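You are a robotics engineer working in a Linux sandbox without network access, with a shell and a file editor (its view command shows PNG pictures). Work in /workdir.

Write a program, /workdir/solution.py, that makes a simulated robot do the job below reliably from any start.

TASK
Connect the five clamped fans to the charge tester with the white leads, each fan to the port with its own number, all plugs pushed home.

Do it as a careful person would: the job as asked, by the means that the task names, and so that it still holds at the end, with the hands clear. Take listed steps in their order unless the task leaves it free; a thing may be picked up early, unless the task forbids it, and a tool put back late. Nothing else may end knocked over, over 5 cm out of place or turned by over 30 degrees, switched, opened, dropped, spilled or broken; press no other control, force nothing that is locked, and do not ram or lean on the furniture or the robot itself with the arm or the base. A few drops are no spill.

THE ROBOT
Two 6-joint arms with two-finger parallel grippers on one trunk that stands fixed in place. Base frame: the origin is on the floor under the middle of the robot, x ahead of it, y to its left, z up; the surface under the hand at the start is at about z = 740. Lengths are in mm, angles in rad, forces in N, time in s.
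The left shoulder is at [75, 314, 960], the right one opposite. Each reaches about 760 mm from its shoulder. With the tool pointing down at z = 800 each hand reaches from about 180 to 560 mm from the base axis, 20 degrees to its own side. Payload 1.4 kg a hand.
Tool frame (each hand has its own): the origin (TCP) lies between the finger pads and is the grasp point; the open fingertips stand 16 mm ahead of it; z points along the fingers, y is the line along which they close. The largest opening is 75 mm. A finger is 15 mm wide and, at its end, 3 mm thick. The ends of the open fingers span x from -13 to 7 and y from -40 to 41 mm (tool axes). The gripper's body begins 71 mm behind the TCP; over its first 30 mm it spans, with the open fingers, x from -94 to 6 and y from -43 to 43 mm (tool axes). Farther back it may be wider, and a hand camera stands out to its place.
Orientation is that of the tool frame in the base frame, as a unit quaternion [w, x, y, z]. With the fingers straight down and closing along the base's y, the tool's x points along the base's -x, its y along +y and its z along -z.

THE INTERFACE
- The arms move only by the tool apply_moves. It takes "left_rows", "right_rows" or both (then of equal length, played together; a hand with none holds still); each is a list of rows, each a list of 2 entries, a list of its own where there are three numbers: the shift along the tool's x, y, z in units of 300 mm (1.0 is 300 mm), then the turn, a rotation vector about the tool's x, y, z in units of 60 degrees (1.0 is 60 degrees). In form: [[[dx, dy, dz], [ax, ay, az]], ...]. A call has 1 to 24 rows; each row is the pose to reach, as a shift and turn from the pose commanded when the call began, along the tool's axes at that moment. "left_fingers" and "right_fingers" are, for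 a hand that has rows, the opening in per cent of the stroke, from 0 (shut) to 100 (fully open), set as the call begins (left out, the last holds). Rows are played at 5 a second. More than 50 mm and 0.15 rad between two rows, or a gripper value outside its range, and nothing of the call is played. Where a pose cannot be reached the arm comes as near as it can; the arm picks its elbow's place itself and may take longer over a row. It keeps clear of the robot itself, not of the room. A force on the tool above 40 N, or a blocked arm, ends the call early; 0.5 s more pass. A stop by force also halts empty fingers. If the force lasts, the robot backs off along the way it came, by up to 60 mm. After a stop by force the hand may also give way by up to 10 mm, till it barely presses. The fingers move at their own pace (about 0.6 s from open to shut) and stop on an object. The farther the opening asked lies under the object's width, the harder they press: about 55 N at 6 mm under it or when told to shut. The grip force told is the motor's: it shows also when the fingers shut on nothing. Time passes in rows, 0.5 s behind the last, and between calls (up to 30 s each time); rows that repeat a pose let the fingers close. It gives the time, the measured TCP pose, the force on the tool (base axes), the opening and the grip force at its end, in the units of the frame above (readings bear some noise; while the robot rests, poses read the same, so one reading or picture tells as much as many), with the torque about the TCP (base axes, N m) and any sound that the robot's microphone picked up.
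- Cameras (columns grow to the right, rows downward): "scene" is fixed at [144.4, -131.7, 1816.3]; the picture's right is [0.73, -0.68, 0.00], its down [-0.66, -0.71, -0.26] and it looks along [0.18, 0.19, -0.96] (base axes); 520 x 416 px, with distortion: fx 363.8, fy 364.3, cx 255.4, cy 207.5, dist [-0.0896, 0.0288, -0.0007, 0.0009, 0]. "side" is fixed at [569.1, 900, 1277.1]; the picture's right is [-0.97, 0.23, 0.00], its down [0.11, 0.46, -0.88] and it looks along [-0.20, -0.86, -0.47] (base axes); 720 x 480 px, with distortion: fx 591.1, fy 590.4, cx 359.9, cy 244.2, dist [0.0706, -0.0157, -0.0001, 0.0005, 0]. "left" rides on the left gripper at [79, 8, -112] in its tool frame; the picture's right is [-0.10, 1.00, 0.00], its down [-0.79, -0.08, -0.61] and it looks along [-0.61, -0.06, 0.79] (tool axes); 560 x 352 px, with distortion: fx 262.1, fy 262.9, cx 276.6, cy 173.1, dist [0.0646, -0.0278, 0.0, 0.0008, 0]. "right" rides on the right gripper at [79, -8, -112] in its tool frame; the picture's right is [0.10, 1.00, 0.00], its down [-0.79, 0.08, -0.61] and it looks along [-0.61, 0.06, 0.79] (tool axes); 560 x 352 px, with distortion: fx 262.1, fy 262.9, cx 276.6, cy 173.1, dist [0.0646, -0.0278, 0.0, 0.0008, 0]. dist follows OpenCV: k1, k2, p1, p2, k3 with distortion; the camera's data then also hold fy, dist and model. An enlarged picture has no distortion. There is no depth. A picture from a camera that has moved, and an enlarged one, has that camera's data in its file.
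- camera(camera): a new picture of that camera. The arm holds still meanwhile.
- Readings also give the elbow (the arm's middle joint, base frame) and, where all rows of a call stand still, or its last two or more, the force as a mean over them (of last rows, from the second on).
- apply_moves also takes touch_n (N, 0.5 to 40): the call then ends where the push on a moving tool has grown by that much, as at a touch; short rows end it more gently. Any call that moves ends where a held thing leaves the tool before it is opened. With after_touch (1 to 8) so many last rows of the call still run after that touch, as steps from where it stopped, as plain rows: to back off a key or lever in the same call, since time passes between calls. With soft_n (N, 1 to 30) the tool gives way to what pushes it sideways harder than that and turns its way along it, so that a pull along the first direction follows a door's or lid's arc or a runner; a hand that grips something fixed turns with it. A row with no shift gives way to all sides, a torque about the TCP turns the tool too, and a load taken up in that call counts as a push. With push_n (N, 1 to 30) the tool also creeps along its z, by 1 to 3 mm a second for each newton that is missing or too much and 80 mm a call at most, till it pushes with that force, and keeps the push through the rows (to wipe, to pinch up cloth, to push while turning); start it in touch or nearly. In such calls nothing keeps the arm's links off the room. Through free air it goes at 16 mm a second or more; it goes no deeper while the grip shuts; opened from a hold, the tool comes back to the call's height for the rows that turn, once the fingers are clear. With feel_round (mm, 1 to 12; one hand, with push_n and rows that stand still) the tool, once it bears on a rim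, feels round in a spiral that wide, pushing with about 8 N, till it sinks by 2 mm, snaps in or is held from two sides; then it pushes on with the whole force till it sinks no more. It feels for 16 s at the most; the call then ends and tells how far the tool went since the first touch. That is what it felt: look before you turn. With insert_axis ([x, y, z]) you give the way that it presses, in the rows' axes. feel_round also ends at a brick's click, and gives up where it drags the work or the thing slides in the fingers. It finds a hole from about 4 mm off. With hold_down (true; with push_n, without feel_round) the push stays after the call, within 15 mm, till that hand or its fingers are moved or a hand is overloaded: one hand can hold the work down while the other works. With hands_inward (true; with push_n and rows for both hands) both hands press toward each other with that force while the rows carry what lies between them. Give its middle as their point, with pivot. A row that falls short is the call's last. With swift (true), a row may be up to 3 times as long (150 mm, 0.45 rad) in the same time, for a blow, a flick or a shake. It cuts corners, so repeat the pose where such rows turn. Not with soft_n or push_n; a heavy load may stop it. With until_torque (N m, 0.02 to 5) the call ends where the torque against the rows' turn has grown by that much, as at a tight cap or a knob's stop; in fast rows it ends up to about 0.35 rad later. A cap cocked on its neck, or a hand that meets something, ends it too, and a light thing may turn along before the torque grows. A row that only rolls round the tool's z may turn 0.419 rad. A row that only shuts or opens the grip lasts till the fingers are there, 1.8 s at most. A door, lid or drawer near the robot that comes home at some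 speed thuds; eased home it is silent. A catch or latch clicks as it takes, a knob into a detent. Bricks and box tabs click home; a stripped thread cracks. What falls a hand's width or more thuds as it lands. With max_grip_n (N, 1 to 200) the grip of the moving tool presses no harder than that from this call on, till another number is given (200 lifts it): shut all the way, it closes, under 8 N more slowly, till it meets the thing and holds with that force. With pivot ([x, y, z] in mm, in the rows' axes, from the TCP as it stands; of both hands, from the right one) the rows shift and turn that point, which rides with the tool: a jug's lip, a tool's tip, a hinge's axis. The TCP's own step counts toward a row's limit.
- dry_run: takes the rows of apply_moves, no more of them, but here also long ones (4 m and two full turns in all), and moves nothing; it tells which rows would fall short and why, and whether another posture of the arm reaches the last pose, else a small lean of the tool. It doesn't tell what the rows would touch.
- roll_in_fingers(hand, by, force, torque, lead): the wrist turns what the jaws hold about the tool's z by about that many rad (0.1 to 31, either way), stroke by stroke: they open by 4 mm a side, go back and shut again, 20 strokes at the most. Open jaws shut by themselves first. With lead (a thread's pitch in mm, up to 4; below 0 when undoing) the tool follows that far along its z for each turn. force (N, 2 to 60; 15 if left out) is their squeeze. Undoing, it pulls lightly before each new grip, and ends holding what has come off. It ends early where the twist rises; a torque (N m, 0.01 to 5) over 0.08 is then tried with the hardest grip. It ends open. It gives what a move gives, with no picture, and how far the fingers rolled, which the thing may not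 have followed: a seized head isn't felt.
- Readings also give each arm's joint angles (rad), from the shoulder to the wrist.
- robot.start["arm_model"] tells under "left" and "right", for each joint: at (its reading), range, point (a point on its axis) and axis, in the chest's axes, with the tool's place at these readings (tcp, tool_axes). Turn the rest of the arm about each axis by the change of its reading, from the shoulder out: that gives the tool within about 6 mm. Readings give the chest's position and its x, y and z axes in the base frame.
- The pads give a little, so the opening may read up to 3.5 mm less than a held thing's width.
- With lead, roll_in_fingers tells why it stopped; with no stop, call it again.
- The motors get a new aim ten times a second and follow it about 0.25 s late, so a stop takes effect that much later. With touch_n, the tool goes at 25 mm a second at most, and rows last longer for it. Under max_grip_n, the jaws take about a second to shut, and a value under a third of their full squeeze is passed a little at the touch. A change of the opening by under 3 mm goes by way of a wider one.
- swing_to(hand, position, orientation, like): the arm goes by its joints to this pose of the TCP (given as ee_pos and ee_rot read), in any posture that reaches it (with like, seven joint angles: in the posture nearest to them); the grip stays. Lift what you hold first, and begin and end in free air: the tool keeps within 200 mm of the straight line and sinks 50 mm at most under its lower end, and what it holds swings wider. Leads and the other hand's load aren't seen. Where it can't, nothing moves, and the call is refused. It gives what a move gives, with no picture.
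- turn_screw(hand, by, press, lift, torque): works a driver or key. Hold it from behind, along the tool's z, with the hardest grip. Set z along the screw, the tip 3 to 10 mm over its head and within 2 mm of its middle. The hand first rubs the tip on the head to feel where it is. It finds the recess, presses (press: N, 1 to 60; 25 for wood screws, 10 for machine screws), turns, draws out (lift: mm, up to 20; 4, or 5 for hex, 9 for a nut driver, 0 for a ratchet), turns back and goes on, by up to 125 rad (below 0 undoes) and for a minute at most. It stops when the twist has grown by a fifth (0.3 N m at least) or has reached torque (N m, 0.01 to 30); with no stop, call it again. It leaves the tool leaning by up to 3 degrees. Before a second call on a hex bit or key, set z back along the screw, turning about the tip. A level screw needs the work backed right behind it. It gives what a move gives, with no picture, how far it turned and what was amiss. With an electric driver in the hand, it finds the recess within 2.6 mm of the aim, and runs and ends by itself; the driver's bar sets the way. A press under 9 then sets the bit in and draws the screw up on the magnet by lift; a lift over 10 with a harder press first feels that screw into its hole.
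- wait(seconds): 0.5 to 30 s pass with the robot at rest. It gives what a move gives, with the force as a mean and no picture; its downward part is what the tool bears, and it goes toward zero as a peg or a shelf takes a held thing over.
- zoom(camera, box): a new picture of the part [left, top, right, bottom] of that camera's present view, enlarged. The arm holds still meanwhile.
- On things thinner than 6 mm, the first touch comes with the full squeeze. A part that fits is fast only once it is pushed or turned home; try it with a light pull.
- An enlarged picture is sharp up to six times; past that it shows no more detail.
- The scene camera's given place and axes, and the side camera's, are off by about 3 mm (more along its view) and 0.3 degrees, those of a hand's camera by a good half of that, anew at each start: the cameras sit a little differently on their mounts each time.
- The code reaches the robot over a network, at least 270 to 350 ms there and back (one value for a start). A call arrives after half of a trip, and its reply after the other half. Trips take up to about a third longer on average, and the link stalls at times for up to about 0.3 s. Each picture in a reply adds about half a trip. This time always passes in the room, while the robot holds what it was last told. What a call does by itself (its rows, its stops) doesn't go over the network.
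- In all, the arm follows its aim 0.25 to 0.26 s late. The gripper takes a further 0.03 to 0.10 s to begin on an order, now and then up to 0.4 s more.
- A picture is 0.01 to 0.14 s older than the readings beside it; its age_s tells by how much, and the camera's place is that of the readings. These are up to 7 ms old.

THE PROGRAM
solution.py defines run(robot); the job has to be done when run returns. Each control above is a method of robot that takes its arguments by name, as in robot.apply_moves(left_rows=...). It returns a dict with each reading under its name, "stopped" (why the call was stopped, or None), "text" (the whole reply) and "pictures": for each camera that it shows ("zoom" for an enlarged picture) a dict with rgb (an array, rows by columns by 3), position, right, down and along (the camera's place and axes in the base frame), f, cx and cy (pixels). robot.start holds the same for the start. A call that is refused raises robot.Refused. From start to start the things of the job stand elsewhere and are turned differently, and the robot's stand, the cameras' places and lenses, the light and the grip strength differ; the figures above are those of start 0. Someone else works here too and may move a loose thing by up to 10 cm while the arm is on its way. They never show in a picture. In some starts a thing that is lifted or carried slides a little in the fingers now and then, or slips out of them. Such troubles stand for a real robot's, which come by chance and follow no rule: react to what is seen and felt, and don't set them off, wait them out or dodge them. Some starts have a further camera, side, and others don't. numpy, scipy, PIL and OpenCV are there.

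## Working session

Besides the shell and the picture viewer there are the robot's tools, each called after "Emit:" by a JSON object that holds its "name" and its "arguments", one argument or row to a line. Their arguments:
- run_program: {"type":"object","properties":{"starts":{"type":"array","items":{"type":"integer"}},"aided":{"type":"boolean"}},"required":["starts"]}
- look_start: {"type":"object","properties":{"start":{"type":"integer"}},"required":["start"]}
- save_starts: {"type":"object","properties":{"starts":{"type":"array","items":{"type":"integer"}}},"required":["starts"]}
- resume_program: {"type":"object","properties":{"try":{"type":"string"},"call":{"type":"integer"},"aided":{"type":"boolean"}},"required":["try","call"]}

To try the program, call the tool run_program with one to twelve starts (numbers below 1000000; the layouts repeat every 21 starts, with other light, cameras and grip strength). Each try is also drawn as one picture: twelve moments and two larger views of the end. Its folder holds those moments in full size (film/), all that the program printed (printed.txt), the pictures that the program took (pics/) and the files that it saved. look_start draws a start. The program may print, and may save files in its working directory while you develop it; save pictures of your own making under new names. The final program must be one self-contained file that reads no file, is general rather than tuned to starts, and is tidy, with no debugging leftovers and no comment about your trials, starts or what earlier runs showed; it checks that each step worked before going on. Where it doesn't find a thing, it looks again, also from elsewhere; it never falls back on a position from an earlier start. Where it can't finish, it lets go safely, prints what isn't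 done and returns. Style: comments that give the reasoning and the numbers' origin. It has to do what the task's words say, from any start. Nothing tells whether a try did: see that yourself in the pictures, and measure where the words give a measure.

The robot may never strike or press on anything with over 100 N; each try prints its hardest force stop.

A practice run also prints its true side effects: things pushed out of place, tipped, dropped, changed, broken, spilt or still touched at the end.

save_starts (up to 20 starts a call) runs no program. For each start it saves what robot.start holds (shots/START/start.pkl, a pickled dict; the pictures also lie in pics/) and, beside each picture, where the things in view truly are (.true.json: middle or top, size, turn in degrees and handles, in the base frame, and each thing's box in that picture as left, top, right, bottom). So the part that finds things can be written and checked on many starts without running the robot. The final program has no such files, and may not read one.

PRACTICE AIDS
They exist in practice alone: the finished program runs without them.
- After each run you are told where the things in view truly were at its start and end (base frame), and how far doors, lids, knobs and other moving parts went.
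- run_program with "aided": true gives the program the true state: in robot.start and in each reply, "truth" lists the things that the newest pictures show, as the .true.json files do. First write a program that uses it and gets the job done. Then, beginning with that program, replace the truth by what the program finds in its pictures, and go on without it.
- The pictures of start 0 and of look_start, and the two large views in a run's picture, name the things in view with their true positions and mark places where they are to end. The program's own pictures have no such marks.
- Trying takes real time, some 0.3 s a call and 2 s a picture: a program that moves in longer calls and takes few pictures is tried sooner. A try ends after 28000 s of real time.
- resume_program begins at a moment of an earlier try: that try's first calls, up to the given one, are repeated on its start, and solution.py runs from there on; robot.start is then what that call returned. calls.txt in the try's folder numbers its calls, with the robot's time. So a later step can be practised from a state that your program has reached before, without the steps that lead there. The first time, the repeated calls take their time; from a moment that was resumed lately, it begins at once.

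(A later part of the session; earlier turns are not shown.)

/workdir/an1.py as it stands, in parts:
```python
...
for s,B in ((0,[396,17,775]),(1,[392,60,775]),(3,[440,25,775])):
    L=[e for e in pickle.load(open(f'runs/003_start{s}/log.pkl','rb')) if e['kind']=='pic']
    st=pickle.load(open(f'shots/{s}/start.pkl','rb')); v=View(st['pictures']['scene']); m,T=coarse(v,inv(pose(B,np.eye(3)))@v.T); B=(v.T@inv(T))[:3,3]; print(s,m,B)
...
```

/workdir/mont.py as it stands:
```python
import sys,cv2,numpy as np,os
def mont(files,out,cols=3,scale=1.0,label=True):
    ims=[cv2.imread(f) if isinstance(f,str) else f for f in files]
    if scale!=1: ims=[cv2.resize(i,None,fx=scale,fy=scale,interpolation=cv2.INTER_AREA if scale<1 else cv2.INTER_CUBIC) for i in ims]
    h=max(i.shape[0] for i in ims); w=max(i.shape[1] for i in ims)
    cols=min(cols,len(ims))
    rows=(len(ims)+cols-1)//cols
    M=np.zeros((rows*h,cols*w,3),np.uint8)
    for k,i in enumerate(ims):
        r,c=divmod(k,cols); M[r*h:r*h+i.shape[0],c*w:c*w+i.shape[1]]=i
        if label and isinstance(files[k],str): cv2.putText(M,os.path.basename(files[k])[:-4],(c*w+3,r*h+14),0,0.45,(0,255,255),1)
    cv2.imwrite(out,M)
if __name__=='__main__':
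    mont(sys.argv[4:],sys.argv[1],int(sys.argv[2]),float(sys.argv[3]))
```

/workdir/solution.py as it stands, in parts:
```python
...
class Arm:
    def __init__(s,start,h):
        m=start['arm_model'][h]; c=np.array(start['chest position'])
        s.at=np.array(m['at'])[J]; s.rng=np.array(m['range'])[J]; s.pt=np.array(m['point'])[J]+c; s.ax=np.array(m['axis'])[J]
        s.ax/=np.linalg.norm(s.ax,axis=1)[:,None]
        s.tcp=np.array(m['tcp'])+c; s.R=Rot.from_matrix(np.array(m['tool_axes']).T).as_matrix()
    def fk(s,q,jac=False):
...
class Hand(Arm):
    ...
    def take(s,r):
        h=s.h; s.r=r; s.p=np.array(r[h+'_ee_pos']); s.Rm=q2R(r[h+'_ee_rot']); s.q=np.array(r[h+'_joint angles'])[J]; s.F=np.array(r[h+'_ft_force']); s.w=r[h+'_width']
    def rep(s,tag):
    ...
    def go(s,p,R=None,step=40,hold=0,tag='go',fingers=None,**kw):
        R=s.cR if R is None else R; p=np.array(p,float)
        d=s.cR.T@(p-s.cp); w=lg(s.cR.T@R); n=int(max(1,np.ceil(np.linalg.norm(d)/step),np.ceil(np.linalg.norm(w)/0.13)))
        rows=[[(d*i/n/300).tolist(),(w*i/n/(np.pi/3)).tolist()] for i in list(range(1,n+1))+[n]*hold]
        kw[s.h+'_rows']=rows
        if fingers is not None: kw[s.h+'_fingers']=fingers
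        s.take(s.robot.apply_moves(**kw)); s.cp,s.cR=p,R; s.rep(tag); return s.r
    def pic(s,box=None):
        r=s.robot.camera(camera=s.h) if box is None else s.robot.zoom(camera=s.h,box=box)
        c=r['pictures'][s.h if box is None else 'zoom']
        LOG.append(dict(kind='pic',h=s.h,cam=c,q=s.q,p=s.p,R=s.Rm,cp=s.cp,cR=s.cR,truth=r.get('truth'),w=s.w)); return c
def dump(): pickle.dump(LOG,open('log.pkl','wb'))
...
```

```bash
cd /workdir; mkdir -p src; cat > src/a_core.py <<'EOF'
import cv2
import numpy as np
from numpy.linalg import inv, norm
from scipy import ndimage as ndi
from scipy.spatial.transform import Rotation

TABLE = -35.5
PITCH = 70.0


def turn(v):
    return cv2.Rodrigues(np.asarray(v, float))[0]


def rotvec(R):
    return Rotation.from_matrix(R).as_rotvec()


def pose(p=(0, 0, 0), R=None):
    T = np.eye(4)
    T[:3, 3] = p
    if R is not None:
        T[:3, :3] = R
    return T


def apply(T, P):
    return np.asarray(P, float) @ T[:3, :3].T + T[:3, 3]


def shifted(T, d):
    return pose(T[:3, 3] + d, T[:3, :3])


def to_step(T):
    return np.r_[T[:3, 3], rotvec(T[:3, :3])]


def from_step(d):
    return pose(d[:3], turn(d[3:]))


def between(A, B, t):
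    return pose(A[:3, 3] * (1 - t) + B[:3, 3] * t, A[:3, :3] @ turn(t * rotvec(A[:3, :3].T @ B[:3, :3])))


def attitude(heading, tilt):
    return turn([0, 0, np.radians(heading)]) @ turn([0, -np.radians(tilt), 0]) @ np.diag([-1.0, 1, -1])


class View:
    def __init__(self, c):
        self.rgb = np.ascontiguousarray(c['rgb'])
        self.f = np.array([c['f'], c.get('fy', c['f'])])
        self.c = np.array([c['cx'], c['cy']])
        self.dist = np.array(c.get('dist', np.zeros(5)), float)
        axes = np.array([c['right'], c['down'], c['along']]).T
        self.told = pose(c['position'], Rotation.from_matrix(axes).as_matrix())
        self.T = self.told
        self.h, self.w = self.rgb.shape[:2]
        self.gray = self.rgb.astype(np.float32) @ np.float32([.5, .25, .25])

    def project(self, X):
        z = np.maximum(X[..., 2], 1.0)
        x, y = np.clip(X[..., 0] / z, -1.5, 1.5), np.clip(X[..., 1] / z, -1.1, 1.1)
        k1, k2, p1, p2, k3 = self.dist
        r = x * x + y * y
        g = 1 + r * (k1 + r * (k2 + r * k3))
        return np.stack([x * g + 2 * p1 * x * y + p2 * (r + 2 * x * x),
                         y * g + p1 * (r + 2 * y * y) + 2 * p2 * x * y], -1) * self.f + self.c

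    def pixel(self, P):
        return self.project(apply(inv(self.T), P))

    def rays(self, uv):
        K = np.array([[self.f[0], 0, self.c[0]], [0, self.f[1], self.c[1]], [0, 0, 1]])
        n = cv2.undistortPoints(np.array(uv, float).reshape(-1, 1, 2), K, self.dist).reshape(-1, 2)
        return np.c_[n, np.ones(len(n))]

    def inside(self, uv, margin=0):
        return ((uv[..., 0] >= margin) & (uv[..., 0] <= self.w - 1 - margin)
                & (uv[..., 1] >= margin) & (uv[..., 1] <= self.h - 1 - margin))


def sample(image, uv):
    uv = uv.astype(np.float32)
    return cv2.remap(image, uv[..., 0], uv[..., 1], cv2.INTER_LINEAR, borderMode=cv2.BORDER_REPLICATE)


def edge(a, b, light, kind=1, step=4.0):
    a, b = np.array(a, float), np.array(b, float)
    count = max(2, int(norm(b - a) / step) + 1)
    return [np.r_[a + (b - a) * t, (b - a) / norm(b - a), light, kind] for t in np.linspace(0, 1, count)]


def tester_edges():
    M = []
    for y in PITCH * np.arange(-2, 3):
        for s in (-1, 1):
            M += edge([s * 25.15, y - 24, 0], [s * 25.15, y + 24, 0], [s, 0, 0], 0)
            M += edge([-19, y + s * 30.3, 0], [19, y + s * 30.3, 0], [0, s, 0], 0)
    M += edge([30.5, -172, 0], [30.5, 172, 0], [-1, 0, 0], 1, 8) + edge([-43, -172, 0], [-43, 172, 0], [1, 0, 0], 1, 8)
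    for s in (-1, 1):
        M += edge([-38, s * 178, 0], [26, s * 178, 0], [0, -s, 0], 1, 6)
    return np.array(M)


TESTER_EDGES = tester_edges()


def find_edges(view, T, model, reach):
    X = apply(T, model[:, :3])
    uv = view.project(X)
    along = view.project(X + model[:, 3:6] @ T[:3, :3].T) - uv
    light = view.project(X + model[:, 6:9] @ T[:3, :3].T) - uv
    n = np.c_[-along[:, 1], along[:, 0]] / (norm(along, axis=1)[:, None] + 1e-9)
    n *= np.sign((n * light).sum(1))[:, None]
    at = np.arange(-reach - 3, reach + 3.01, 0.5)
    P = np.log(sample(view.gray, uv[:, None] + at[None, :, None] * n[:, None]) + 300) * 400
    smooth = ndi.gaussian_filter1d(P, 2, axis=1)
    dip = np.minimum(np.roll(smooth, 5, 1), np.roll(smooth, -5, 1)) - smooth
    line = ndi.gaussian_filter1d(P, 2.5, axis=1, order=2, truncate=6) * 20 * (ndi.maximum_filter1d(dip, 5, axis=1) > 2.5)
    rise = ndi.gaussian_filter1d(P, 2, axis=1, order=1) * 2
    S, at = np.where(model[:, 9:10] == 0, line, rise)[:, 5:-5], at[5:-5]
    peak = (S[:, 1:-1] > S[:, :-2]) & (S[:, 1:-1] >= S[:, 2:]) & (S[:, 1:-1] > 5)
    k = np.argmax(peak * np.sqrt(np.abs(S[:, 1:-1])) * np.exp(-(at[1:-1] / reach) ** 2), 1) + 1
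    i = np.arange(len(model))
    d = at[k] + np.clip(0.25 * (S[i, k - 1] - S[i, k + 1]) / (S[i, k - 1] - 2 * S[i, k] + S[i, k + 1] - 1e-6), -.5, .5)
    return uv + n * d[:, None], n, peak.any(1) & view.inside(uv, 3) & (X[:, 2] > 20)


def fit_camera(view, start, prior, info, model, reaches):
    T = start
    for reach in reaches:
        seen, n, ok = find_edges(view, inv(T), model, reach)
        for _ in range(5):
            X = apply(inv(T), model[:, :3])
            uv = view.project(X)
            r = ((seen - uv) * n).sum(1)
            G = np.stack([((view.project(X + e * 0.01) - uv) * n).sum(1) * 100 for e in np.eye(3)], 1)
            J = -np.c_[G, np.cross(X, G)]
            w = ok / (1 + (r / (reach * 0.25)) ** 2) ** 2 * 3
            H = J.T @ (J * w[:, None])
            T = T @ from_step(np.linalg.solve(H + info, J.T @ (w * r) + info @ to_step(inv(T) @ prior)))
    return T, H, ok & (np.abs(r) < 0.8)


def match_tester(view, T, span, angles):
    res = 1.5
    m = int(span / res)
    X, Y = np.meshgrid(np.arange(-45 - m, 38 + m) * res, np.arange(-134 - m, 135 + m) * res, indexing='ij')
    x, y = X[m:-m, m:-m], Y[m:-m, m:-m]
    u = (y + PITCH / 2) % PITCH - PITCH / 2
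    face = ((x > -43) & (x < 30.5) & (abs(y) < 178)).astype(np.float32)
    face *= ~((abs(x) < 3.2) & (abs(u) < 7)) & (np.hypot(x, u + 20) > 3.3)
    face *= 1 - 0.5 * ((abs(x) < 9) & (abs(u - 20.5) < 6.5))
    face *= 1 - 0.3 * (abs(np.maximum(abs(x) - 25.15, abs(u) - 30.3)) < 0.8)

    def band(a):
        return cv2.GaussianBlur(a, (0, 0), 1.2) - 0.85 * cv2.GaussianBlur(a, (0, 0), 6)

    face, found = band(face), []
    for a in np.radians(angles):
        centre = np.array([0, np.clip(T[1, 3], -140, 140), 0])
        D = pose(centre) @ pose(R=turn([0, 0, a])) @ pose(-centre)
        uv = view.project(apply(inv(T) @ D, np.stack([X, Y, 0 * X], -1)))
        S = cv2.matchTemplate(band(sample(view.gray, uv)) * view.inside(uv), face, cv2.TM_CCOEFF_NORMED)
        _, score, _, (j, i) = cv2.minMaxLoc(S)
        found.append((score, inv(D @ pose([(i - m) * res, (j - m) * res, 0])) @ T))
    return max(found, key=lambda f: f[0])


JOINTS = [0, 1, 3, 4, 5, 6]
STICK = np.array([5.0, 24, 15, 10, 7, 8]) / 1000
SAG = np.array([0.0, 1.5, 3.5, 0, 0, 0]) / 1000
STIFF = np.array([80.0, 80, 80, 10, 10, 10]) * 1000
PLAY = 0.0025
SCATTER = np.diag([0.5] * 3 + [0.003] * 3) ** 2


class Stopped(Exception):
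    pass


class Hand:
    def __init__(self, robot, name, base):
        self.robot, self.name, self.base = robot, name, base
        self.side = 1 if name == 'left' else -1
        start = robot.start
        m, chest = start['arm_model'][name], np.array(start['chest position'])
        self.zero = np.array(m['at'])[JOINTS]
        self.limits = np.array(m['range'])[JOINTS]
        self.points = np.array(m['point'])[JOINTS] + chest
        self.axes = np.array(m['axis'])[JOINTS]
        self.axes /= norm(self.axes, axis=1)[:, None]
        self.rest = pose(np.array(m['tcp']) + chest, Rotation.from_matrix(np.array(m['tool_axes']).T).as_matrix())
        self.mount = inv(self.rest) @ View(start['pictures'][name]).told
        self.q, self.slack = self.zero.copy(), np.zeros(6)
        self.error = np.zeros(22)
        self.doubt = np.diag(np.r_[.012, .015, .025, .04, .03, .045, 6, 6, 4, .005, [1.7] * 3, [.003] * 3, [.5] * 6] ** 2)
        self.error[16:] = [1, 0, 0, .3, 1, 1]
        self.local = np.eye(4)
        self.aim = self.rest
        self.read(start)

    def forward(self, q):
        T, points, axes = np.eye(4), [], []
        for point, axis, angle in zip(self.points, self.axes, q - self.zero):
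            points.append(apply(T, point))
            axes.append(T[:3, :3] @ axis)
            R = turn(axis * angle)
            T = T @ pose(point - R @ point, R)
        T = T @ self.rest
        axes = np.array(axes)
        return T, np.vstack([np.cross(axes, T[:3, 3] - points).T, axes.T])

    def inverse(self, T, q, margin=0.0):
        for _ in range(40):
            at, J = self.forward(q)
            e = np.r_[T[:3, 3] - at[:3, 3], 200 * rotvec(T[:3, :3] @ at[:3, :3].T)]
            if norm(e) < 0.02:
                break
            J[3:] *= 200
            d = np.linalg.solve(J.T @ J + (5 + 3 * norm(e)) * np.eye(6), J.T @ e)
            q = np.clip(q + d * min(1, 0.3 / np.abs(d).max()), self.limits[:, 0] + margin, self.limits[:, 1] - margin)
        return q, norm(e)

    def stand(self, error):
        return pose(error[6:9], turn([0, 0, error[9]])) @ self.base

    def tool_at(self, error):
        return self.stand(error) @ self.forward(self.q + error[:6] + error[16:] * self.slack)[0]

    def lens(self, error):
        return pose(error[10:13]) @ self.mount @ pose(R=turn(error[13:16]))

    @property
    def T(self):
        return self.tool_at(self.error) @ self.local

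    def joints_for(self, T, seed=None, margin=0.0):
        seed = self.q if seed is None else seed
        q, miss = self.inverse(inv(self.stand(self.error)) @ T @ inv(self.local), seed + self.error[:6], margin)
        return q - self.error[:6], miss

    def track(self, q):
        self.slack = np.clip(self.slack - (q - self.q), -PLAY, PLAY)
        self.q = q

    def read(self, reply):
        n = self.name
        q = np.array(reply[n + '_joint angles'])[JOINTS]
        at, J = self.forward(q)
        J = J[:3]
        self.track(q + J.T @ np.linalg.solve(J @ J.T + 1e4 * np.eye(3), reply[n + '_ee_pos'] - at[:3, 3]))
        self.width, self.force, self.reply = reply[n + '_width'], np.array(reply[n + '_ft_force']), reply

    def look(self, box=None):
        if box is None:
            reply = self.robot.camera(camera=self.name)
            view = View(reply['pictures'][self.name])
        else:
            reply = self.robot.zoom(camera=self.name, box=[int(b) for b in box])
            view = View(reply['pictures']['zoom'])
        self.track(self.inverse(view.told @ inv(self.mount), self.q)[0])
        view.T = self.T @ self.lens(self.error)
        dev_pic(self, view, reply)  #DEV
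        return view

    def learn(self, view, model, rough=False):
        def camera(error):
            return self.tool_at(error) @ self.lens(error)
        prior = camera(self.error)
        A = np.array([to_step(inv(prior) @ camera(self.error + e * 1e-4)) * 1e4 for e in np.eye(22)]).T
        spread = A @ self.doubt @ A.T + SCATTER
        start = match_tester(view, prior, 40, np.arange(-8, 9, 2))[1] if rough else view.T
        T, H, ok = fit_camera(view, start, prior, inv(spread), model, (8, 5, 3, 2, 2) if rough else (4, 3, 2))
        d = to_step(inv(prior) @ T)
        log('learn', self.name, ok.sum(), d[:3], np.degrees(d[3:]), 'chi', d @ inv(spread) @ d)  #DEV
        if ok.sum() < 60:
            return False
        K = self.doubt @ A.T @ inv(spread)
        self.error = self.error + K @ d
        self.doubt = self.doubt - K @ (spread - inv(H + inv(spread))) @ K.T
        self.local = inv(self.tool_at(self.error)) @ T @ inv(self.lens(self.error))
        view.T = T
        return True

    def play(self, aims, fingers=None, **options):
        poses, last = [], self.aim
        for T in aims:
            d = to_step(inv(last) @ T)
            count = int(max(1, np.ceil(norm(d[:3]) / 48), np.ceil(norm(d[3:]) / 0.14)))
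            poses += [between(last, T, (i + 1) / count) for i in range(count)]
            last = T
        for i in range(0, len(poses), 24):
            steps = [to_step(inv(self.aim) @ T) for T in poses[i:i + 24]]
            options[self.name + '_rows'] = [[(d[:3] / 300).tolist(), (d[3:] / (np.pi / 3)).tolist()] for d in steps]
            if fingers is not None:
                options[self.name + '_fingers'] = float(np.clip(fingers / 0.75, 0, 100))
            self.read(self.robot.apply_moves(**options))
            self.aim = poses[i:i + 24][-1]
            dev_move(self)  #DEV
            if self.reply['stopped']:
                raise Stopped(self.reply['stopped'])

    def swing(self, T):
        x, y, z, w = Rotation.from_matrix(T[:3, :3]).as_quat()
        self.read(self.robot.swing_to(hand=self.name, position=T[:3, 3].tolist(), orientation=[w, x, y, z]))
        self.aim = T

    def go(self, *targets, step=35.0, rest=2, force=None, **options):
        q, last, aims = self.q, self.T, []
        lead = np.clip(self.inverse(self.aim, q)[0] - q + SAG, -STICK, STICK)
        q = q + self.error[16:] * self.slack
        slack = self.slack
        for T in targets:
            d = to_step(inv(last) @ T)
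            count = int(max(1, np.ceil(norm(d[:3]) / step), np.ceil(norm(d[3:]) / 0.11)))
            for i in range(count):
                new, miss = self.joints_for(between(last, T, (i + 1) / count), q)
                lead = np.clip(lead + (new - q) / 0.0015 * STICK, -STICK, STICK)
                slack = np.clip(slack - (new - q) * 2, -PLAY, PLAY)
                q = new
                load = 0 if force is None else self.forward(q)[1][:3].T @ force / STIFF
                aims.append(self.forward(q + lead - SAG - self.error[16:] * slack + load)[0])
            last = T
        self.play(aims + aims[-1:] * rest, **options)
        log('go', self.name, last[:3, 3], 'err', self.T[:3, 3] - last[:3, 3], np.degrees(rotvec(self.T[:3, :3] @ last[:3, :3].T)), 'F', self.force, 'w', self.width, 'miss %.0f' % miss)  #DEV

    def grip(self, opening, squeeze=200, rows=3):
        self.play([self.aim] * rows, fingers=opening, max_grip_n=squeeze)
EOF
cat > src/dev.py <<'EOF'
import pickle, time, traceback
np.set_printoptions(precision=1, suppress=True, linewidth=200)
LOG = []; LOGF = []; DEV = dict(clock=0, n=0)
def log(*a):
    LOGF.append('%6.1f ' % DEV['clock'] + ' '.join(('%.2f' % x if isinstance(x, float) else str(x)) for x in a))
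def dev_pic(hand, view, reply):
    DEV['truth'] = reply.get('truth'); DEV['n'] += 1
    c = list(reply['pictures'].values())[0]
    LOG.append(dict(kind='pic', n=DEV['n'], h=getattr(hand, 'name', None), cam={**c, 'rgb': cv2.imencode('.png', np.ascontiguousarray(c['rgb']))[1]}, view=view, tool=hand.T if hand else None, lens=hand.lens(hand.error) if hand else None,
                    q=hand.q if hand else None, w=hand.width if hand else None, truth=reply.get('truth'), clock=DEV['clock'], tag=DEV.get('tag')))
    log('PIC', DEV['n'])
def dev_move(hand):
    DEV['clock'] = hand.reply['clock']
    extra = [l for l in hand.reply['text'].split('\n') if not l.startswith(('clock', 'left_', 'right_', 'chest', 'left joints', 'right joints'))]
    if extra: log('TEXT', extra)
def dev_dump():
    for e in LOG:
        if 'view' in e: e['T'] = e.pop('view').T
    pickle.dump((LOG, DEV), open('log.pkl', 'wb')); open('log.txt', 'w').write('\n'.join(LOGF) + '\n')
_run = run
def run(robot):
    try: _run(robot)
    except Exception:
        print(traceback.format_exc()[-700:]); log(traceback.format_exc())
    finally: dev_dump()
EOF
cat > expc.py <<'EOF'
def fixed(robot,cam,B,P=None,size=200):
    v=View(robot.start['pictures'][cam]); v.T=B@v.told
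    if P is None: r=robot.camera(camera=cam); v=View(r['pictures'][cam])
    else:
        uv=v.pixel(np.array(P,float)); s=size/2*v.f[0]/norm(v.T[:3,3]-P)
        r=robot.zoom(camera=cam,box=[int(max(0,uv[0]-s*1.3)),int(max(0,uv[1]-s)),int(min(v.w,uv[0]+s*1.3)),int(min(v.h,uv[1]+s))]); v=View(r['pictures']['zoom'])
    v.T=B@v.told; dev_pic(None,v,r); return v
def setup(robot,names=('left',)):
    v=View(robot.start['pictures']['scene'])
    m,T=match_tester(v,pose([-390,0,-775.5])@v.told,130,[0]); B=T@inv(v.told); log('bench',m,B[:3,3]); DEV['B']=B
    out=[]
    for n in names:
        H=Hand(robot,n,B); s=H.side
        H.swing(inv(B)@pose([-10,s*90,150],attitude(0,0)))
        for i,(p,hd,a) in enumerate((([-10,s*90,130],0,0),([10,s*20,90],-20*s,5),([60,s*100,100],0,25),([-20,s*160,80],-25*s,0))):
            H.go(pose(p,attitude(hd,a))); H.learn(H.look(),TESTER_EDGES,i==0)
        log(H.error[:6]*1000,H.error[6:]); out.append(H)
    return B,out
def plugs(truth,B,name):
    return [(apply(B,t['centre']),t.get('yaw',0)+90,t.get('tilt')) for t in truth if t['name']==name]
GP=np.array([-2.,0,9])
def at(p,R,pt=GP): return pose(np.array(p)-R@pt,R)
EOF
cat > exp.py <<'EOF'
def run(robot):
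    B,(H,)=setup(robot)
    P=plugs(robot.start['truth'],B,'wide plug'); p,hd,_=min(P,key=lambda t:norm(t[0][:2]-[100,300])); log(p,hd)
    R=attitude(hd,35); p=p.copy(); p[2]=TABLE+4.5
    H.go(at(p+[0,0,90],R),fingers=34); H.look()
    H.go(at(p+[0,0,25],R)); H.look()
    H.go(at(p+[0,0,0],R),step=8); H.look([200,80,340,190]); fixed(robot,'side',B,p+[-40,0,50],200)
    H.grip(0); H.look([200,80,340,190]); log(H.width)
    H.go(at(p+[0,0,60],R),step=15); H.look([200,80,340,190]); fixed(robot,'side',B,p+[0,0,70],70); fixed(robot,'side',B)
    H.go(at(p+[-50,0,180],attitude(0,10))); fixed(robot,'side',B)
    H.go(at([-30,140,180],attitude(0,0))); fixed(robot,'side',B)
    H.go(at([-75,140,60],attitude(0,0))); H.learn(H.look(),TESTER_EDGES); fixed(robot,'side',B)
    H.go(at([-72,140,4],attitude(0,0)),step=15); H.learn(H.look(),TESTER_EDGES);H.look([200,80,340,190])
    H.grip(0,4,5); log(H.width,H.reply['left_finger_force'])
    for x,z in ((-62,5),(-56,10),(-50,13),(-45,13)):
        H.go(at([x,140,z],attitude(0,0)),step=2);H.look([200,80,340,190]); fixed(robot,'side',B,[-45,140,15],70)
    H.grip(0)
    H.go(at([-48,140,50],attitude(0,0)),step=10);H.look([200,80,340,190]); H.look(); fixed(robot,'side',B,[-20,140,80],160); fixed(robot,'side',B)
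EOF
cat > mk.sh <<'EOF'
cat src/a_core.py $(ls src/b_*.py 2>/dev/null) expc.py exp.py src/dev.py > solution.py
EOF
cat > show.py <<'EOF'
# show.py RUNGLOB cols scale n1 n2 a-b ... : montage of logged pictures -> v/a.png
import sys,glob,pickle,cv2,numpy as np
from mont import mont
def getlog(pat):
    d=sorted(glob.glob(f'runs/{pat}'))[-1]; L,D=pickle.load(open(d+'/log.pkl','rb')); return {e['n']:e for e in L if e['kind']=='pic'},D
def cam(e): return {**e['cam'],'rgb':cv2.imdecode(e['cam']['rgb'],1)}
if __name__=='__main__':
    L,D=getlog(sys.argv[1]); ims=[]
    for a in sys.argv[4:]:
        r=[int(x) for x in a.split('-')]
        for n in range(r[0],r[-1]+1):
            if n not in L: continue
            im=cam(L[n])['rgb'][:,:,::-1]; 
            if L[n]['h']: im=im[::-1,::-1]
            s=float(sys.argv[3])*560/im.shape[1]; im=cv2.resize(im,None,fx=s,fy=s,interpolation=cv2.INTER_AREA); cv2.putText(im,str(n),(3,14),0,0.5,(0,255,255)); ims.append(im)
    mont(ims,'v/a.png',int(sys.argv[2]))
EOF
sh mk.sh
```

```text
(no output)
```

Emit:
{"name": "run_program", "arguments": {
  "starts": [0],
  "aided": true
}}

```text
start 0: the program ran to its end; ended at 61 s after 51 calls; force stops 0; side effects: usb lead a is still touched; picture: runs/004_start0/film.png
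truly, at the start (base frame, mm): charging lead middle [543.0, 265.0, 742.0]; wide plug middle [603.0, 335.0, 744.0], turned -54.0 degrees; small plug middle [628.0, 301.0, 744.0], turned -54.0 degrees; charging lead middle [449.0, 347.0, 742.0]; wide plug middle [538.0, 374.0, 744.0], turned -86.0 degrees; small plug middle [541.0, 332.0, 744.0], turned -86.0 degrees; charging lead middle [355.0, 238.0, 742.0]; wide plug middle [424.0, 300.0, 744.0], turned -61.0 degrees; small plug middle [444.0, 263.0, 744.0], turned -61.0 degrees; charging lead middle [437.0, -157.0, 757.0]; wide plug middle [464.0, -85.0, 744.0], turned -104.0 degrees; small plug middle [455.0, -125.0, 745.0], turned -104.0 degrees; charging lead middle [521.0, -167.0, 742.0]; wide plug middle [610.0, -195.0, 744.0], turned -121.0 degrees; small plug middle [588.0, -231.0, 744.0], turned -121.0 degrees
truly, at the end (base frame, mm): charging lead middle [543.0, 265.0, 742.0]; wide plug middle [603.0, 335.0, 744.0], turned -54.0 degrees; small plug middle [628.0, 301.0, 744.0], turned -54.0 degrees; charging lead middle [264.0, 151.0, 790.0]; wide plug middle [344.0, 159.0, 822.0], turned -90.0 degrees; small plug middle [327.0, 212.0, 745.0], turned -51.0 degrees; charging lead middle [355.0, 238.0, 742.0]; wide plug middle [424.0, 300.0, 744.0], turned -61.0 degrees; small plug middle [444.0, 263.0, 744.0], turned -61.0 degrees; charging lead middle [437.0, -157.0, 757.0]; wide plug middle [464.0, -85.0, 744.0], turned -104.0 degrees; small plug middle [455.0, -125.0, 745.0], turned -104.0 degrees; charging lead middle [521.0, -167.0, 742.0]; wide plug middle [610.0, -195.0, 744.0], turned -121.0 degrees; small plug middle [588.0, -231.0, 744.0], turned -121.0 degrees
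```

```bash
cd /workdir; grep -v PIC runs/004*/log.txt; python3 show.py '004*' 5 0.72 5-30
```

```text
   0.0 bench 0.89 [-393.   -21.  -775.5]
   3.2 go left [-10.  90. 130.] err [-1.   0.8 -3.9] [ 0.3  0.5 -0.2] F [-0.1 -0.5  1.2] w 74.90 miss 0
   3.2 learn left 295 [-3.7 -1.6  1.3] [-0.3  1.1 -3.3] chi 2.29
   6.1 go left [10. 20. 90.] err [-1.2 -1.  -1.4] [-0.3  0.2  0.1] F [-1.8  0.9 -0.8] w 74.90 miss 0
   6.1 learn left 267 [ 0.4 -0.9  0.9] [0.2 0.1 0.3] chi 3.05
   8.9 go left [ 60. 100. 100.] err [-0.5  0.3  0.4] [-0.1  0.5 -0.2] F [ 2.2 -1.3  0.3] w 74.90 miss 0
   8.9 learn left 20 [0.1 0.4 0. ] [-0.1 -0.1  0.1] chi 0.73
  12.1 go left [-20. 160.  80.] err [-2.2  1.  -2.3] [ 0.3  0.4 -0.1] F [-0.7  0.2  1.2] w 74.90 miss 0
  12.1 learn left 161 [ 1.  -0.3 -0.9] [-0.1  0.4  0.1] chi 4.29
  12.1 [ -8.5   9.9  -1.2 -21.5 -12.7  45.6] [-3.   2.1  1.8  0.   1.8  0.4 -0.1  0.   0.  -0.   0.8  0.1  0.2  0.3  1.3  0.9]
  12.1 [145.  353.  -31.5] 4.00
  15.7 go left [138.2 352.5  65.2] err [-1.9  1.2 -2.3] [0.  0.6 0.4] F [-3.2 -0.7  0.7] w 34.00 miss 0
  17.9 go left [138.2 352.5   0.2] err [ -8.6  -0.3 -10.4] [-0.2  1.9  0.3] F [-0.5 -0.6  0.4] w 34.00 miss 0
  20.3 go left [138.2 352.5 -24.8] err [-5.7 -0.2  3.8] [-0.1  1.5  0.2] F [-6.8 -0.3  6.8] w 34.00 miss 0
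  23.1 14.90
  25.7 go left [138.2 352.5  35.2] err [1.  1.4 2.3] [ 0.3 -0.3  0.2] F [ 0.1  0.4 -1. ] w 14.90 miss 0
  29.6 go left [ 91.5 353.  157.5] err [3.2 0.1 1.2] [-0.  -0.5  0.1] F [-2.6 -0.3 -0.7] w 14.90 miss 0
  33.0 go left [-32. 140. 189.] err [ 0.2 -1.3  1.8] [-0.4 -0.5 -0.5] F [ 0.5 -0.7 -1.7] w 14.90 miss 0
  35.6 go left [-77. 140.  69.] err [-3.   0.5 -3.7] [ 0.4  1.2 -0.2] F [0.9 0.6 0.6] w 14.90 miss 0
  35.6 learn left 162 [0.4 0.5 0.7] [-0.   0.  -0.3] chi 2.67
  38.8 go left [-74. 140.  13.] err [-3.2  0.3 -2.6] [ 0.2  0.6 -0. ] F [ 0.3 -1.   1. ] w 14.90 miss 0
  38.8 learn left 113 [0.3 0.5 0.2] [-0.1  0.  -0.2] chi 1.88
  41.8 15.50 6.40
  44.4 go left [-64. 140.  14.] err [ 0.2 -1.5 -0.7] [0.2 0.2 0.1] F [-2.   0.6  0.4] w 15.50 miss 0
  47.8 go left [-58. 140.  19.] err [-0.5 -1.2  2. ] [ 0.2  0.1 -0.1] F [-0.9 -0.2 -2.2] w 15.50 miss 0
  50.9 go left [-52. 140.  22.] err [-5.7 -0.5 -0.7] [ 0.3  1.4 -0.1] F [-2.   0.8  0.2] w 15.50 miss 0
  54.5 go left [-47. 140.  22.] err [-9.7 -0.2 -2.4] [ 0.6  2.2 -0.2] F [-4.2 -1.4 -0.3] w 15.50 miss 0
  59.0 go left [-50. 140.  59.] err [ 1.  -1.3  1.4] [-0.3 -0.3 -0. ] F [-0.7 -0.4 -1.3] w 14.90 miss 0
```

View /workdir/v/a.png

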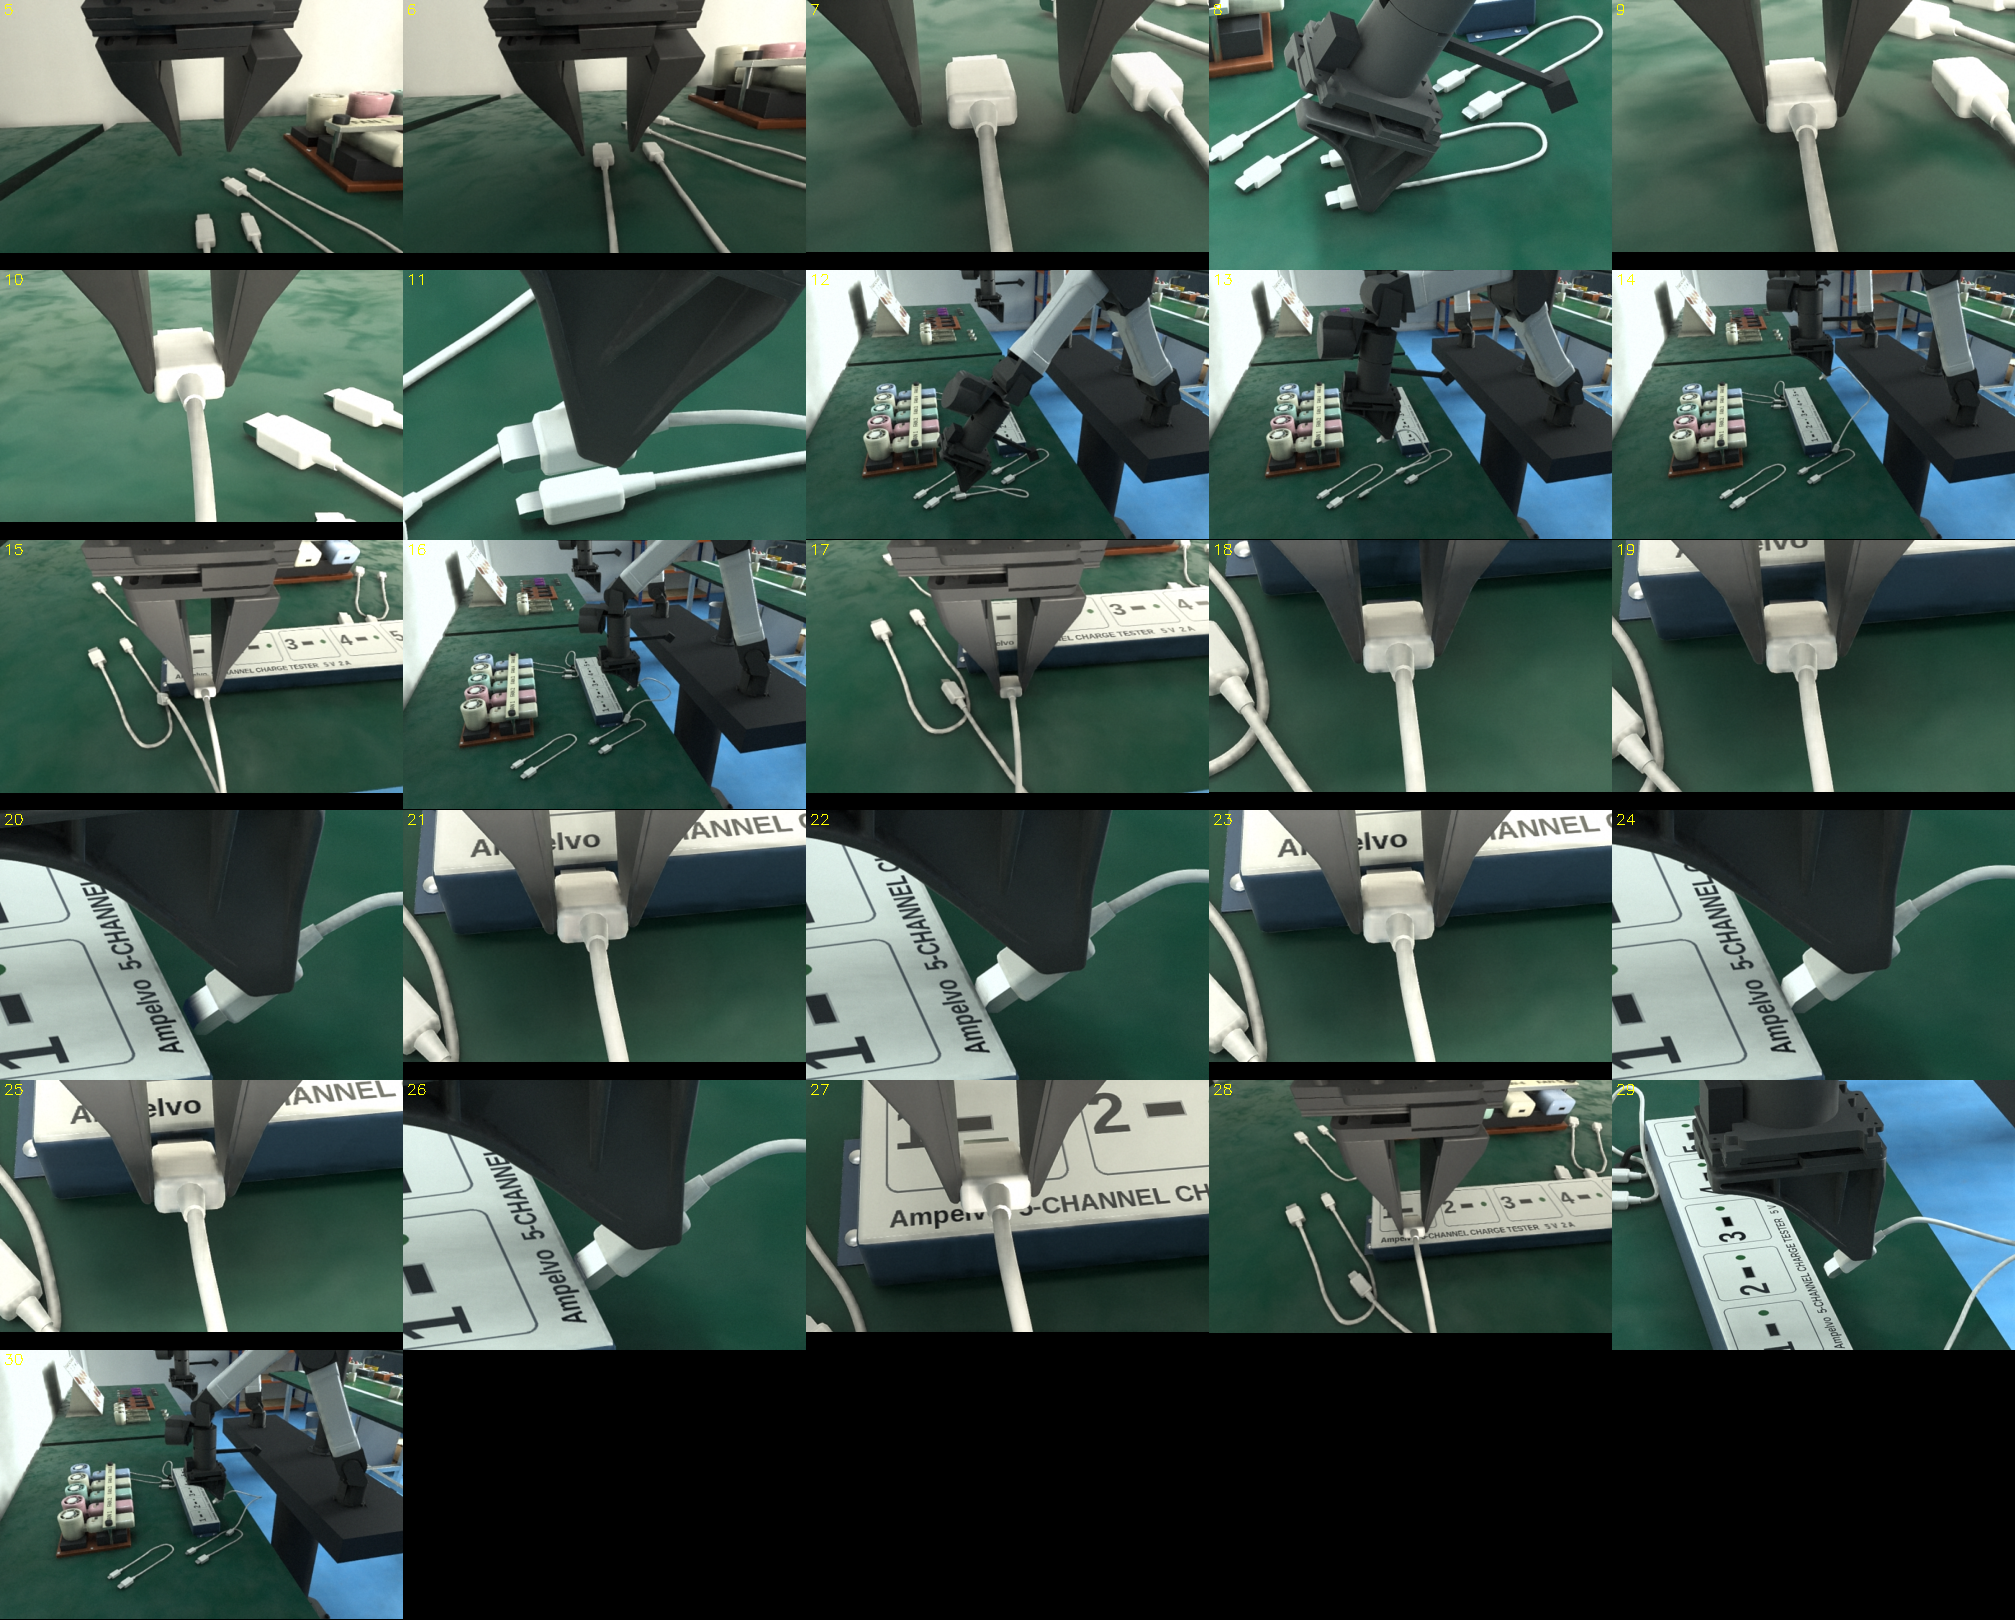

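```bash
cd /workdir
python3 - <<'EOF'
s=open('src/a_core.py').read()
a=s.index("    def go(self"); b=s.index("    def grip(")
s=s[:a]+'''    def go(self, *targets, step=35.0, rest=2, force=None, gentle=True, **options):
        poses = [self.T, *targets]
        gaps = [to_step(inv(A) @ B) for A, B in zip(poses, targets)]
        marks = np.cumsum([0] + [max(norm(d[:3]), 320 * norm(d[3:]), 1e-3) for d in gaps])
        stops, pace = [marks[-1]], min(step, 1.2) if gentle else step
        while stops[-1] > pace:
            stops.append(stops[-1] - pace)
            pace = min(step, pace * 1.9)
        q, slack, aims = self.q + self.error[16:] * self.slack, self.slack, []
        lead = np.clip(self.inverse(self.aim, self.q)[0] - self.q + SAG, -STICK, STICK)
        for s in stops[::-1]:
            i = min(np.searchsorted(marks, s), len(targets))
            new, miss = self.joints_for(between(poses[i - 1], poses[i], (s - marks[i - 1]) / (marks[i] - marks[i - 1])), q)
            lead = np.clip(lead + (new - q) / 0.0015 * STICK, -STICK, STICK)
            slack = np.clip(slack - (new - q) * 2, -PLAY, PLAY)
            q = new
            load = 0 if force is None else self.forward(q)[1][:3].T @ force / STIFF
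            aims.append(self.forward(q + lead - SAG - self.error[16:] * slack + load)[0])
        self.play(aims + aims[-1:] * rest, **options)
        last = targets[-1]  #DEV
        log('go', self.name[0], last[:3, 3], 'err', self.T[:3, 3] - last[:3, 3], np.degrees(rotvec(self.T[:3, :3] @ last[:3, :3].T)), 'F', self.force, 'w', self.width, 'miss %.0f' % miss if miss > 1 else '')  #DEV

'''+s[b:]
open('src/a_core.py','w').write(s)
EOF
cat >> expc.py <<'EOF'
def zoomat(H,P,half=70):
    v=View(H.robot.start['pictures'][H.name]); v.T=H.T@H.lens(H.error); u=v.pixel(np.array(P,float))
    u=np.clip(u,[half,half*352/560],[560-half,352-half*352/560])
    return H.look([u[0]-half,u[1]-half*352/560,u[0]+half,u[1]+half*352/560])
def tr(B,name,p):
    P=plugs(DEV['truth'],B,name)
    if P: log('TRUE',name,*min(P,key=lambda t:norm(t[0]-p)))
EOF
cat > exp.py <<'EOF'
def run(robot):
    B,(H,)=setup(robot)
    for p,a in (([20,70,60],-3),([20,0,130],-10),([10,140,100],-15)):
        H.go(pose(p,attitude(0,a))); H.learn(H.look(),TESTER_EDGES); zoomat(H,[178,p[1],15],47)
    for p,a in (([100,70,60],35),([150,70,50],25),([150,140,40],30)):
        H.go(pose(p,attitude(0,a))); H.look(); zoomat(H,[178,p[1],15],60)
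    P=plugs(robot.start['truth'],B,'wide plug'); p,hd,_=min(P,key=lambda t:norm(t[0][:2]-[100,300])); log(p,hd)
    R=attitude(hd,40); p=p.copy(); p[2]=TABLE+7
    H.go(shifted(H.T,[-30,0,60]),at(p+[0,0,120],R),at(p+[0,0,20],R),fingers=34)
    H.go(at(p+[0,0,0],R),step=8)
    H.grip(0)
    R=attitude(0,-15)
    H.go(shifted(H.T,[0,0,150]),at([-75,140,150],R),at([-66,140,6],R)); H.learn(H.look(),TESTER_EDGES)
    H.grip(0,2,5); log(H.width,H.reply['left_finger_force'])
    for x,z,f in ((-58,7,1),(-54,10,2),(-50,12,2),(-46,13,2),(-42,13,2),(-40,13,3)):
        H.go(at([x,140,z],R),step=2,force=[f,0,0]); fixed(robot,'side',B,[-45,140,15],70); tr(B,'wide plug',H.T[:3,3])
    H.grip(0)
    H.go(at([-48,140,50],attitude(0,0)),step=10);H.look([200,80,340,190]); H.look(); fixed(robot,'side',B,[-20,140,80],260)
EOF
sh mk.sh
```

```text
(no output)
```

Emit:
{"name": "run_program", "arguments": {
  "starts": [0],
  "aided": true
}}

```text
start 0: the program ran to its end; ended at 81 s after 51 calls; force stops 0; side effects: usb lead a is still touched; picture: runs/005_start0/film.png
truly, at the start (base frame, mm): charging lead middle [543.0, 265.0, 742.0]; wide plug middle [603.0, 335.0, 744.0], turned -54.0 degrees; small plug middle [628.0, 301.0, 744.0], turned -54.0 degrees; charging lead middle [449.0, 347.0, 742.0]; wide plug middle [538.0, 374.0, 744.0], turned -86.0 degrees; small plug middle [541.0, 332.0, 744.0], turned -86.0 degrees; charging lead middle [355.0, 238.0, 742.0]; wide plug middle [424.0, 300.0, 744.0], turned -61.0 degrees; small plug middle [444.0, 263.0, 744.0], turned -61.0 degrees; charging lead middle [437.0, -157.0, 757.0]; wide plug middle [464.0, -85.0, 744.0], turned -104.0 degrees; small plug middle [455.0, -125.0, 745.0],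 turned -104.0 degrees; charging lead middle [521.0, -167.0, 742.0]; wide plug middle [610.0, -195.0, 744.0], turned -121.0 degrees; small plug middle [588.0, -231.0, 744.0], turned -121.0 degrees
truly, at the end (base frame, mm): charging lead middle [543.0, 265.0, 742.0]; wide plug middle [603.0, 335.0, 744.0], turned -54.0 degrees; small plug middle [628.0, 301.0, 744.0], turned -54.0 degrees; charging lead middle [272.0, 133.0, 830.0]; wide plug middle [337.0, 162.0, 821.0], turned -90.0 degrees; small plug middle [338.0, 157.0, 753.0], turned -89.0 degrees; charging lead middle [355.0, 238.0, 742.0]; wide plug middle [424.0, 300.0, 744.0], turned -61.0 degrees; small plug middle [444.0, 263.0, 744.0], turned -61.0 degrees; charging lead middle [437.0, -157.0, 757.0]; wide plug middle [464.0, -85.0, 744.0], turned -104.0 degrees; small plug middle [455.0, -125.0, 745.0], turned -104.0 degrees; charging lead middle [521.0, -167.0, 742.0]; wide plug middle [610.0, -195.0, 744.0], turned -121.0 degrees; small plug middle [588.0, -231.0, 744.0], turned -121.0 degrees
```

```bash
cd /workdir; grep -v PIC runs/005*/log.txt | tail -n +11; python3 show.py '005*' 5 0.72 6 10-30
```

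```text
  19.0 go l [20. 70. 60.] err [ 1.3  1.2 -0.3] [ 0.2 -0.1 -0.1] F [-3.4  1.7  0.3] w 74.90 
  19.0 learn left 258 [0.3 0.4 0.7] [-0.2 -0.2 -0.4] chi 3.86
  23.2 go l [ 20.   0. 130.] err [ 21.6 -11.7  -4.6] [-6.2 -9.9  0.6] F [ 3.3 -2.6  0.3] w 74.90 miss 97
  23.2 learn left 225 [-0.5 -1.   0.4] [0.3 0.2 0.1] chi 3.42
  27.4 go l [ 10. 140. 100.] err [-2.  -1.4 -0.9] [-0.1  0.3 -0. ] F [ 1.6 -0.8 -0.1] w 74.90 
  27.4 learn left 253 [-0.9  0.7  0.7] [-0.2 -0.3 -0.1] chi 7.98
  32.4 go l [100.  70.  60.] err [-0.4  0.4  0. ] [ 0.   0.6 -0.4] F [ 1.9 -0.8 -0.8] w 74.90 
  35.9 go l [150.  70.  50.] err [ 0.8 -1.2  0.9] [ 0.  -0.4  0.1] F [-3.1  1.6  0.3] w 74.90 
  39.6 go l [150. 140.  40.] err [-1.1  0.  -2.2] [0.3 0.5 0.1] F [ 3.2 -1.3 -0.2] w 74.90 
  39.6 [145.  353.  -31.5] 4.00
  45.2 go l [137.7 352.5  -2.9] err [-4.4  2.4 -4. ] [0.1 0.8 0.5] F [0.  0.4 1.2] w 34.00 
  47.5 go l [137.7 352.5 -22.9] err [-2.3  1.4  1.4] [0.1 0.9 0.4] F [-5.1 -0.7  4.1] w 34.00 
  55.9 go l [-65.6 140.   15.2] err [ 0.7  3.4 -1.2] [ 0.5 -0.2 -0.3] F [ 0.4 -0.7  0.4] w 14.90 
  55.9 learn left 127 [-1.1 -0.  -0.1] [-0.1 -0.3 -0.1] chi 4.90
  58.3 15.50 6.10
  60.6 go l [-57.6 140.   16.2] err [ 6.9 -1.9 -2.1] [-0.2 -1.5 -0.1] F [-2.2  0.7  0.6] w 15.50 
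  60.6 TRUE wide plug [-54.  138.    1.5] 1.00 38
  63.4 go l [-53.6 140.   19.2] err [ 4.1 -1.2 -3.4] [-0.1 -0.8  0.1] F [-3.2  1.1  0.4] w 15.50 
  63.4 TRUE wide plug [-54.  139.    2.5] 0.00 36
  66.0 go l [-49.6 140.   21.2] err [ 2.  -1.2 -1.6] [-0.3 -0.6 -0. ] F [-3.8  0.5 -0.3] w 15.50 
  66.0 TRUE wide plug [-53.  139.    6.5] 0.00 33
  68.4 go l [-45.6 140.   22.2] err [ 1.6 -1.1 -0.7] [-0.3 -0.3 -0.2] F [-4.6 -0.3  1. ] w 15.80 
  68.4 TRUE wide plug [-50.  139.    8.5] 0.00 24
  70.6 go l [-41.6 140.   22.2] err [ 0.9 -1.3  0.3] [-0.2 -0.2 -0.1] F [-4.1  0.8  1.1] w 15.50 
  70.6 TRUE wide plug [-48.  139.    9.5] 0.00 17
  72.8 go l [-39.6 140.   22.2] err [ 3.6 -1.6  0.4] [-0.3 -0.9  0.1] F [-3.5 -0.2  0.9] w 15.50 
  72.8 TRUE wide plug [-46.  139.    9.5] 0.00 10
  78.8 go l [-50. 140.  59.] err [-0.2  0.5  1. ] [-0.2 -0.1  0. ] F [ 3.  -1.3 -0.5] w 14.90 
```

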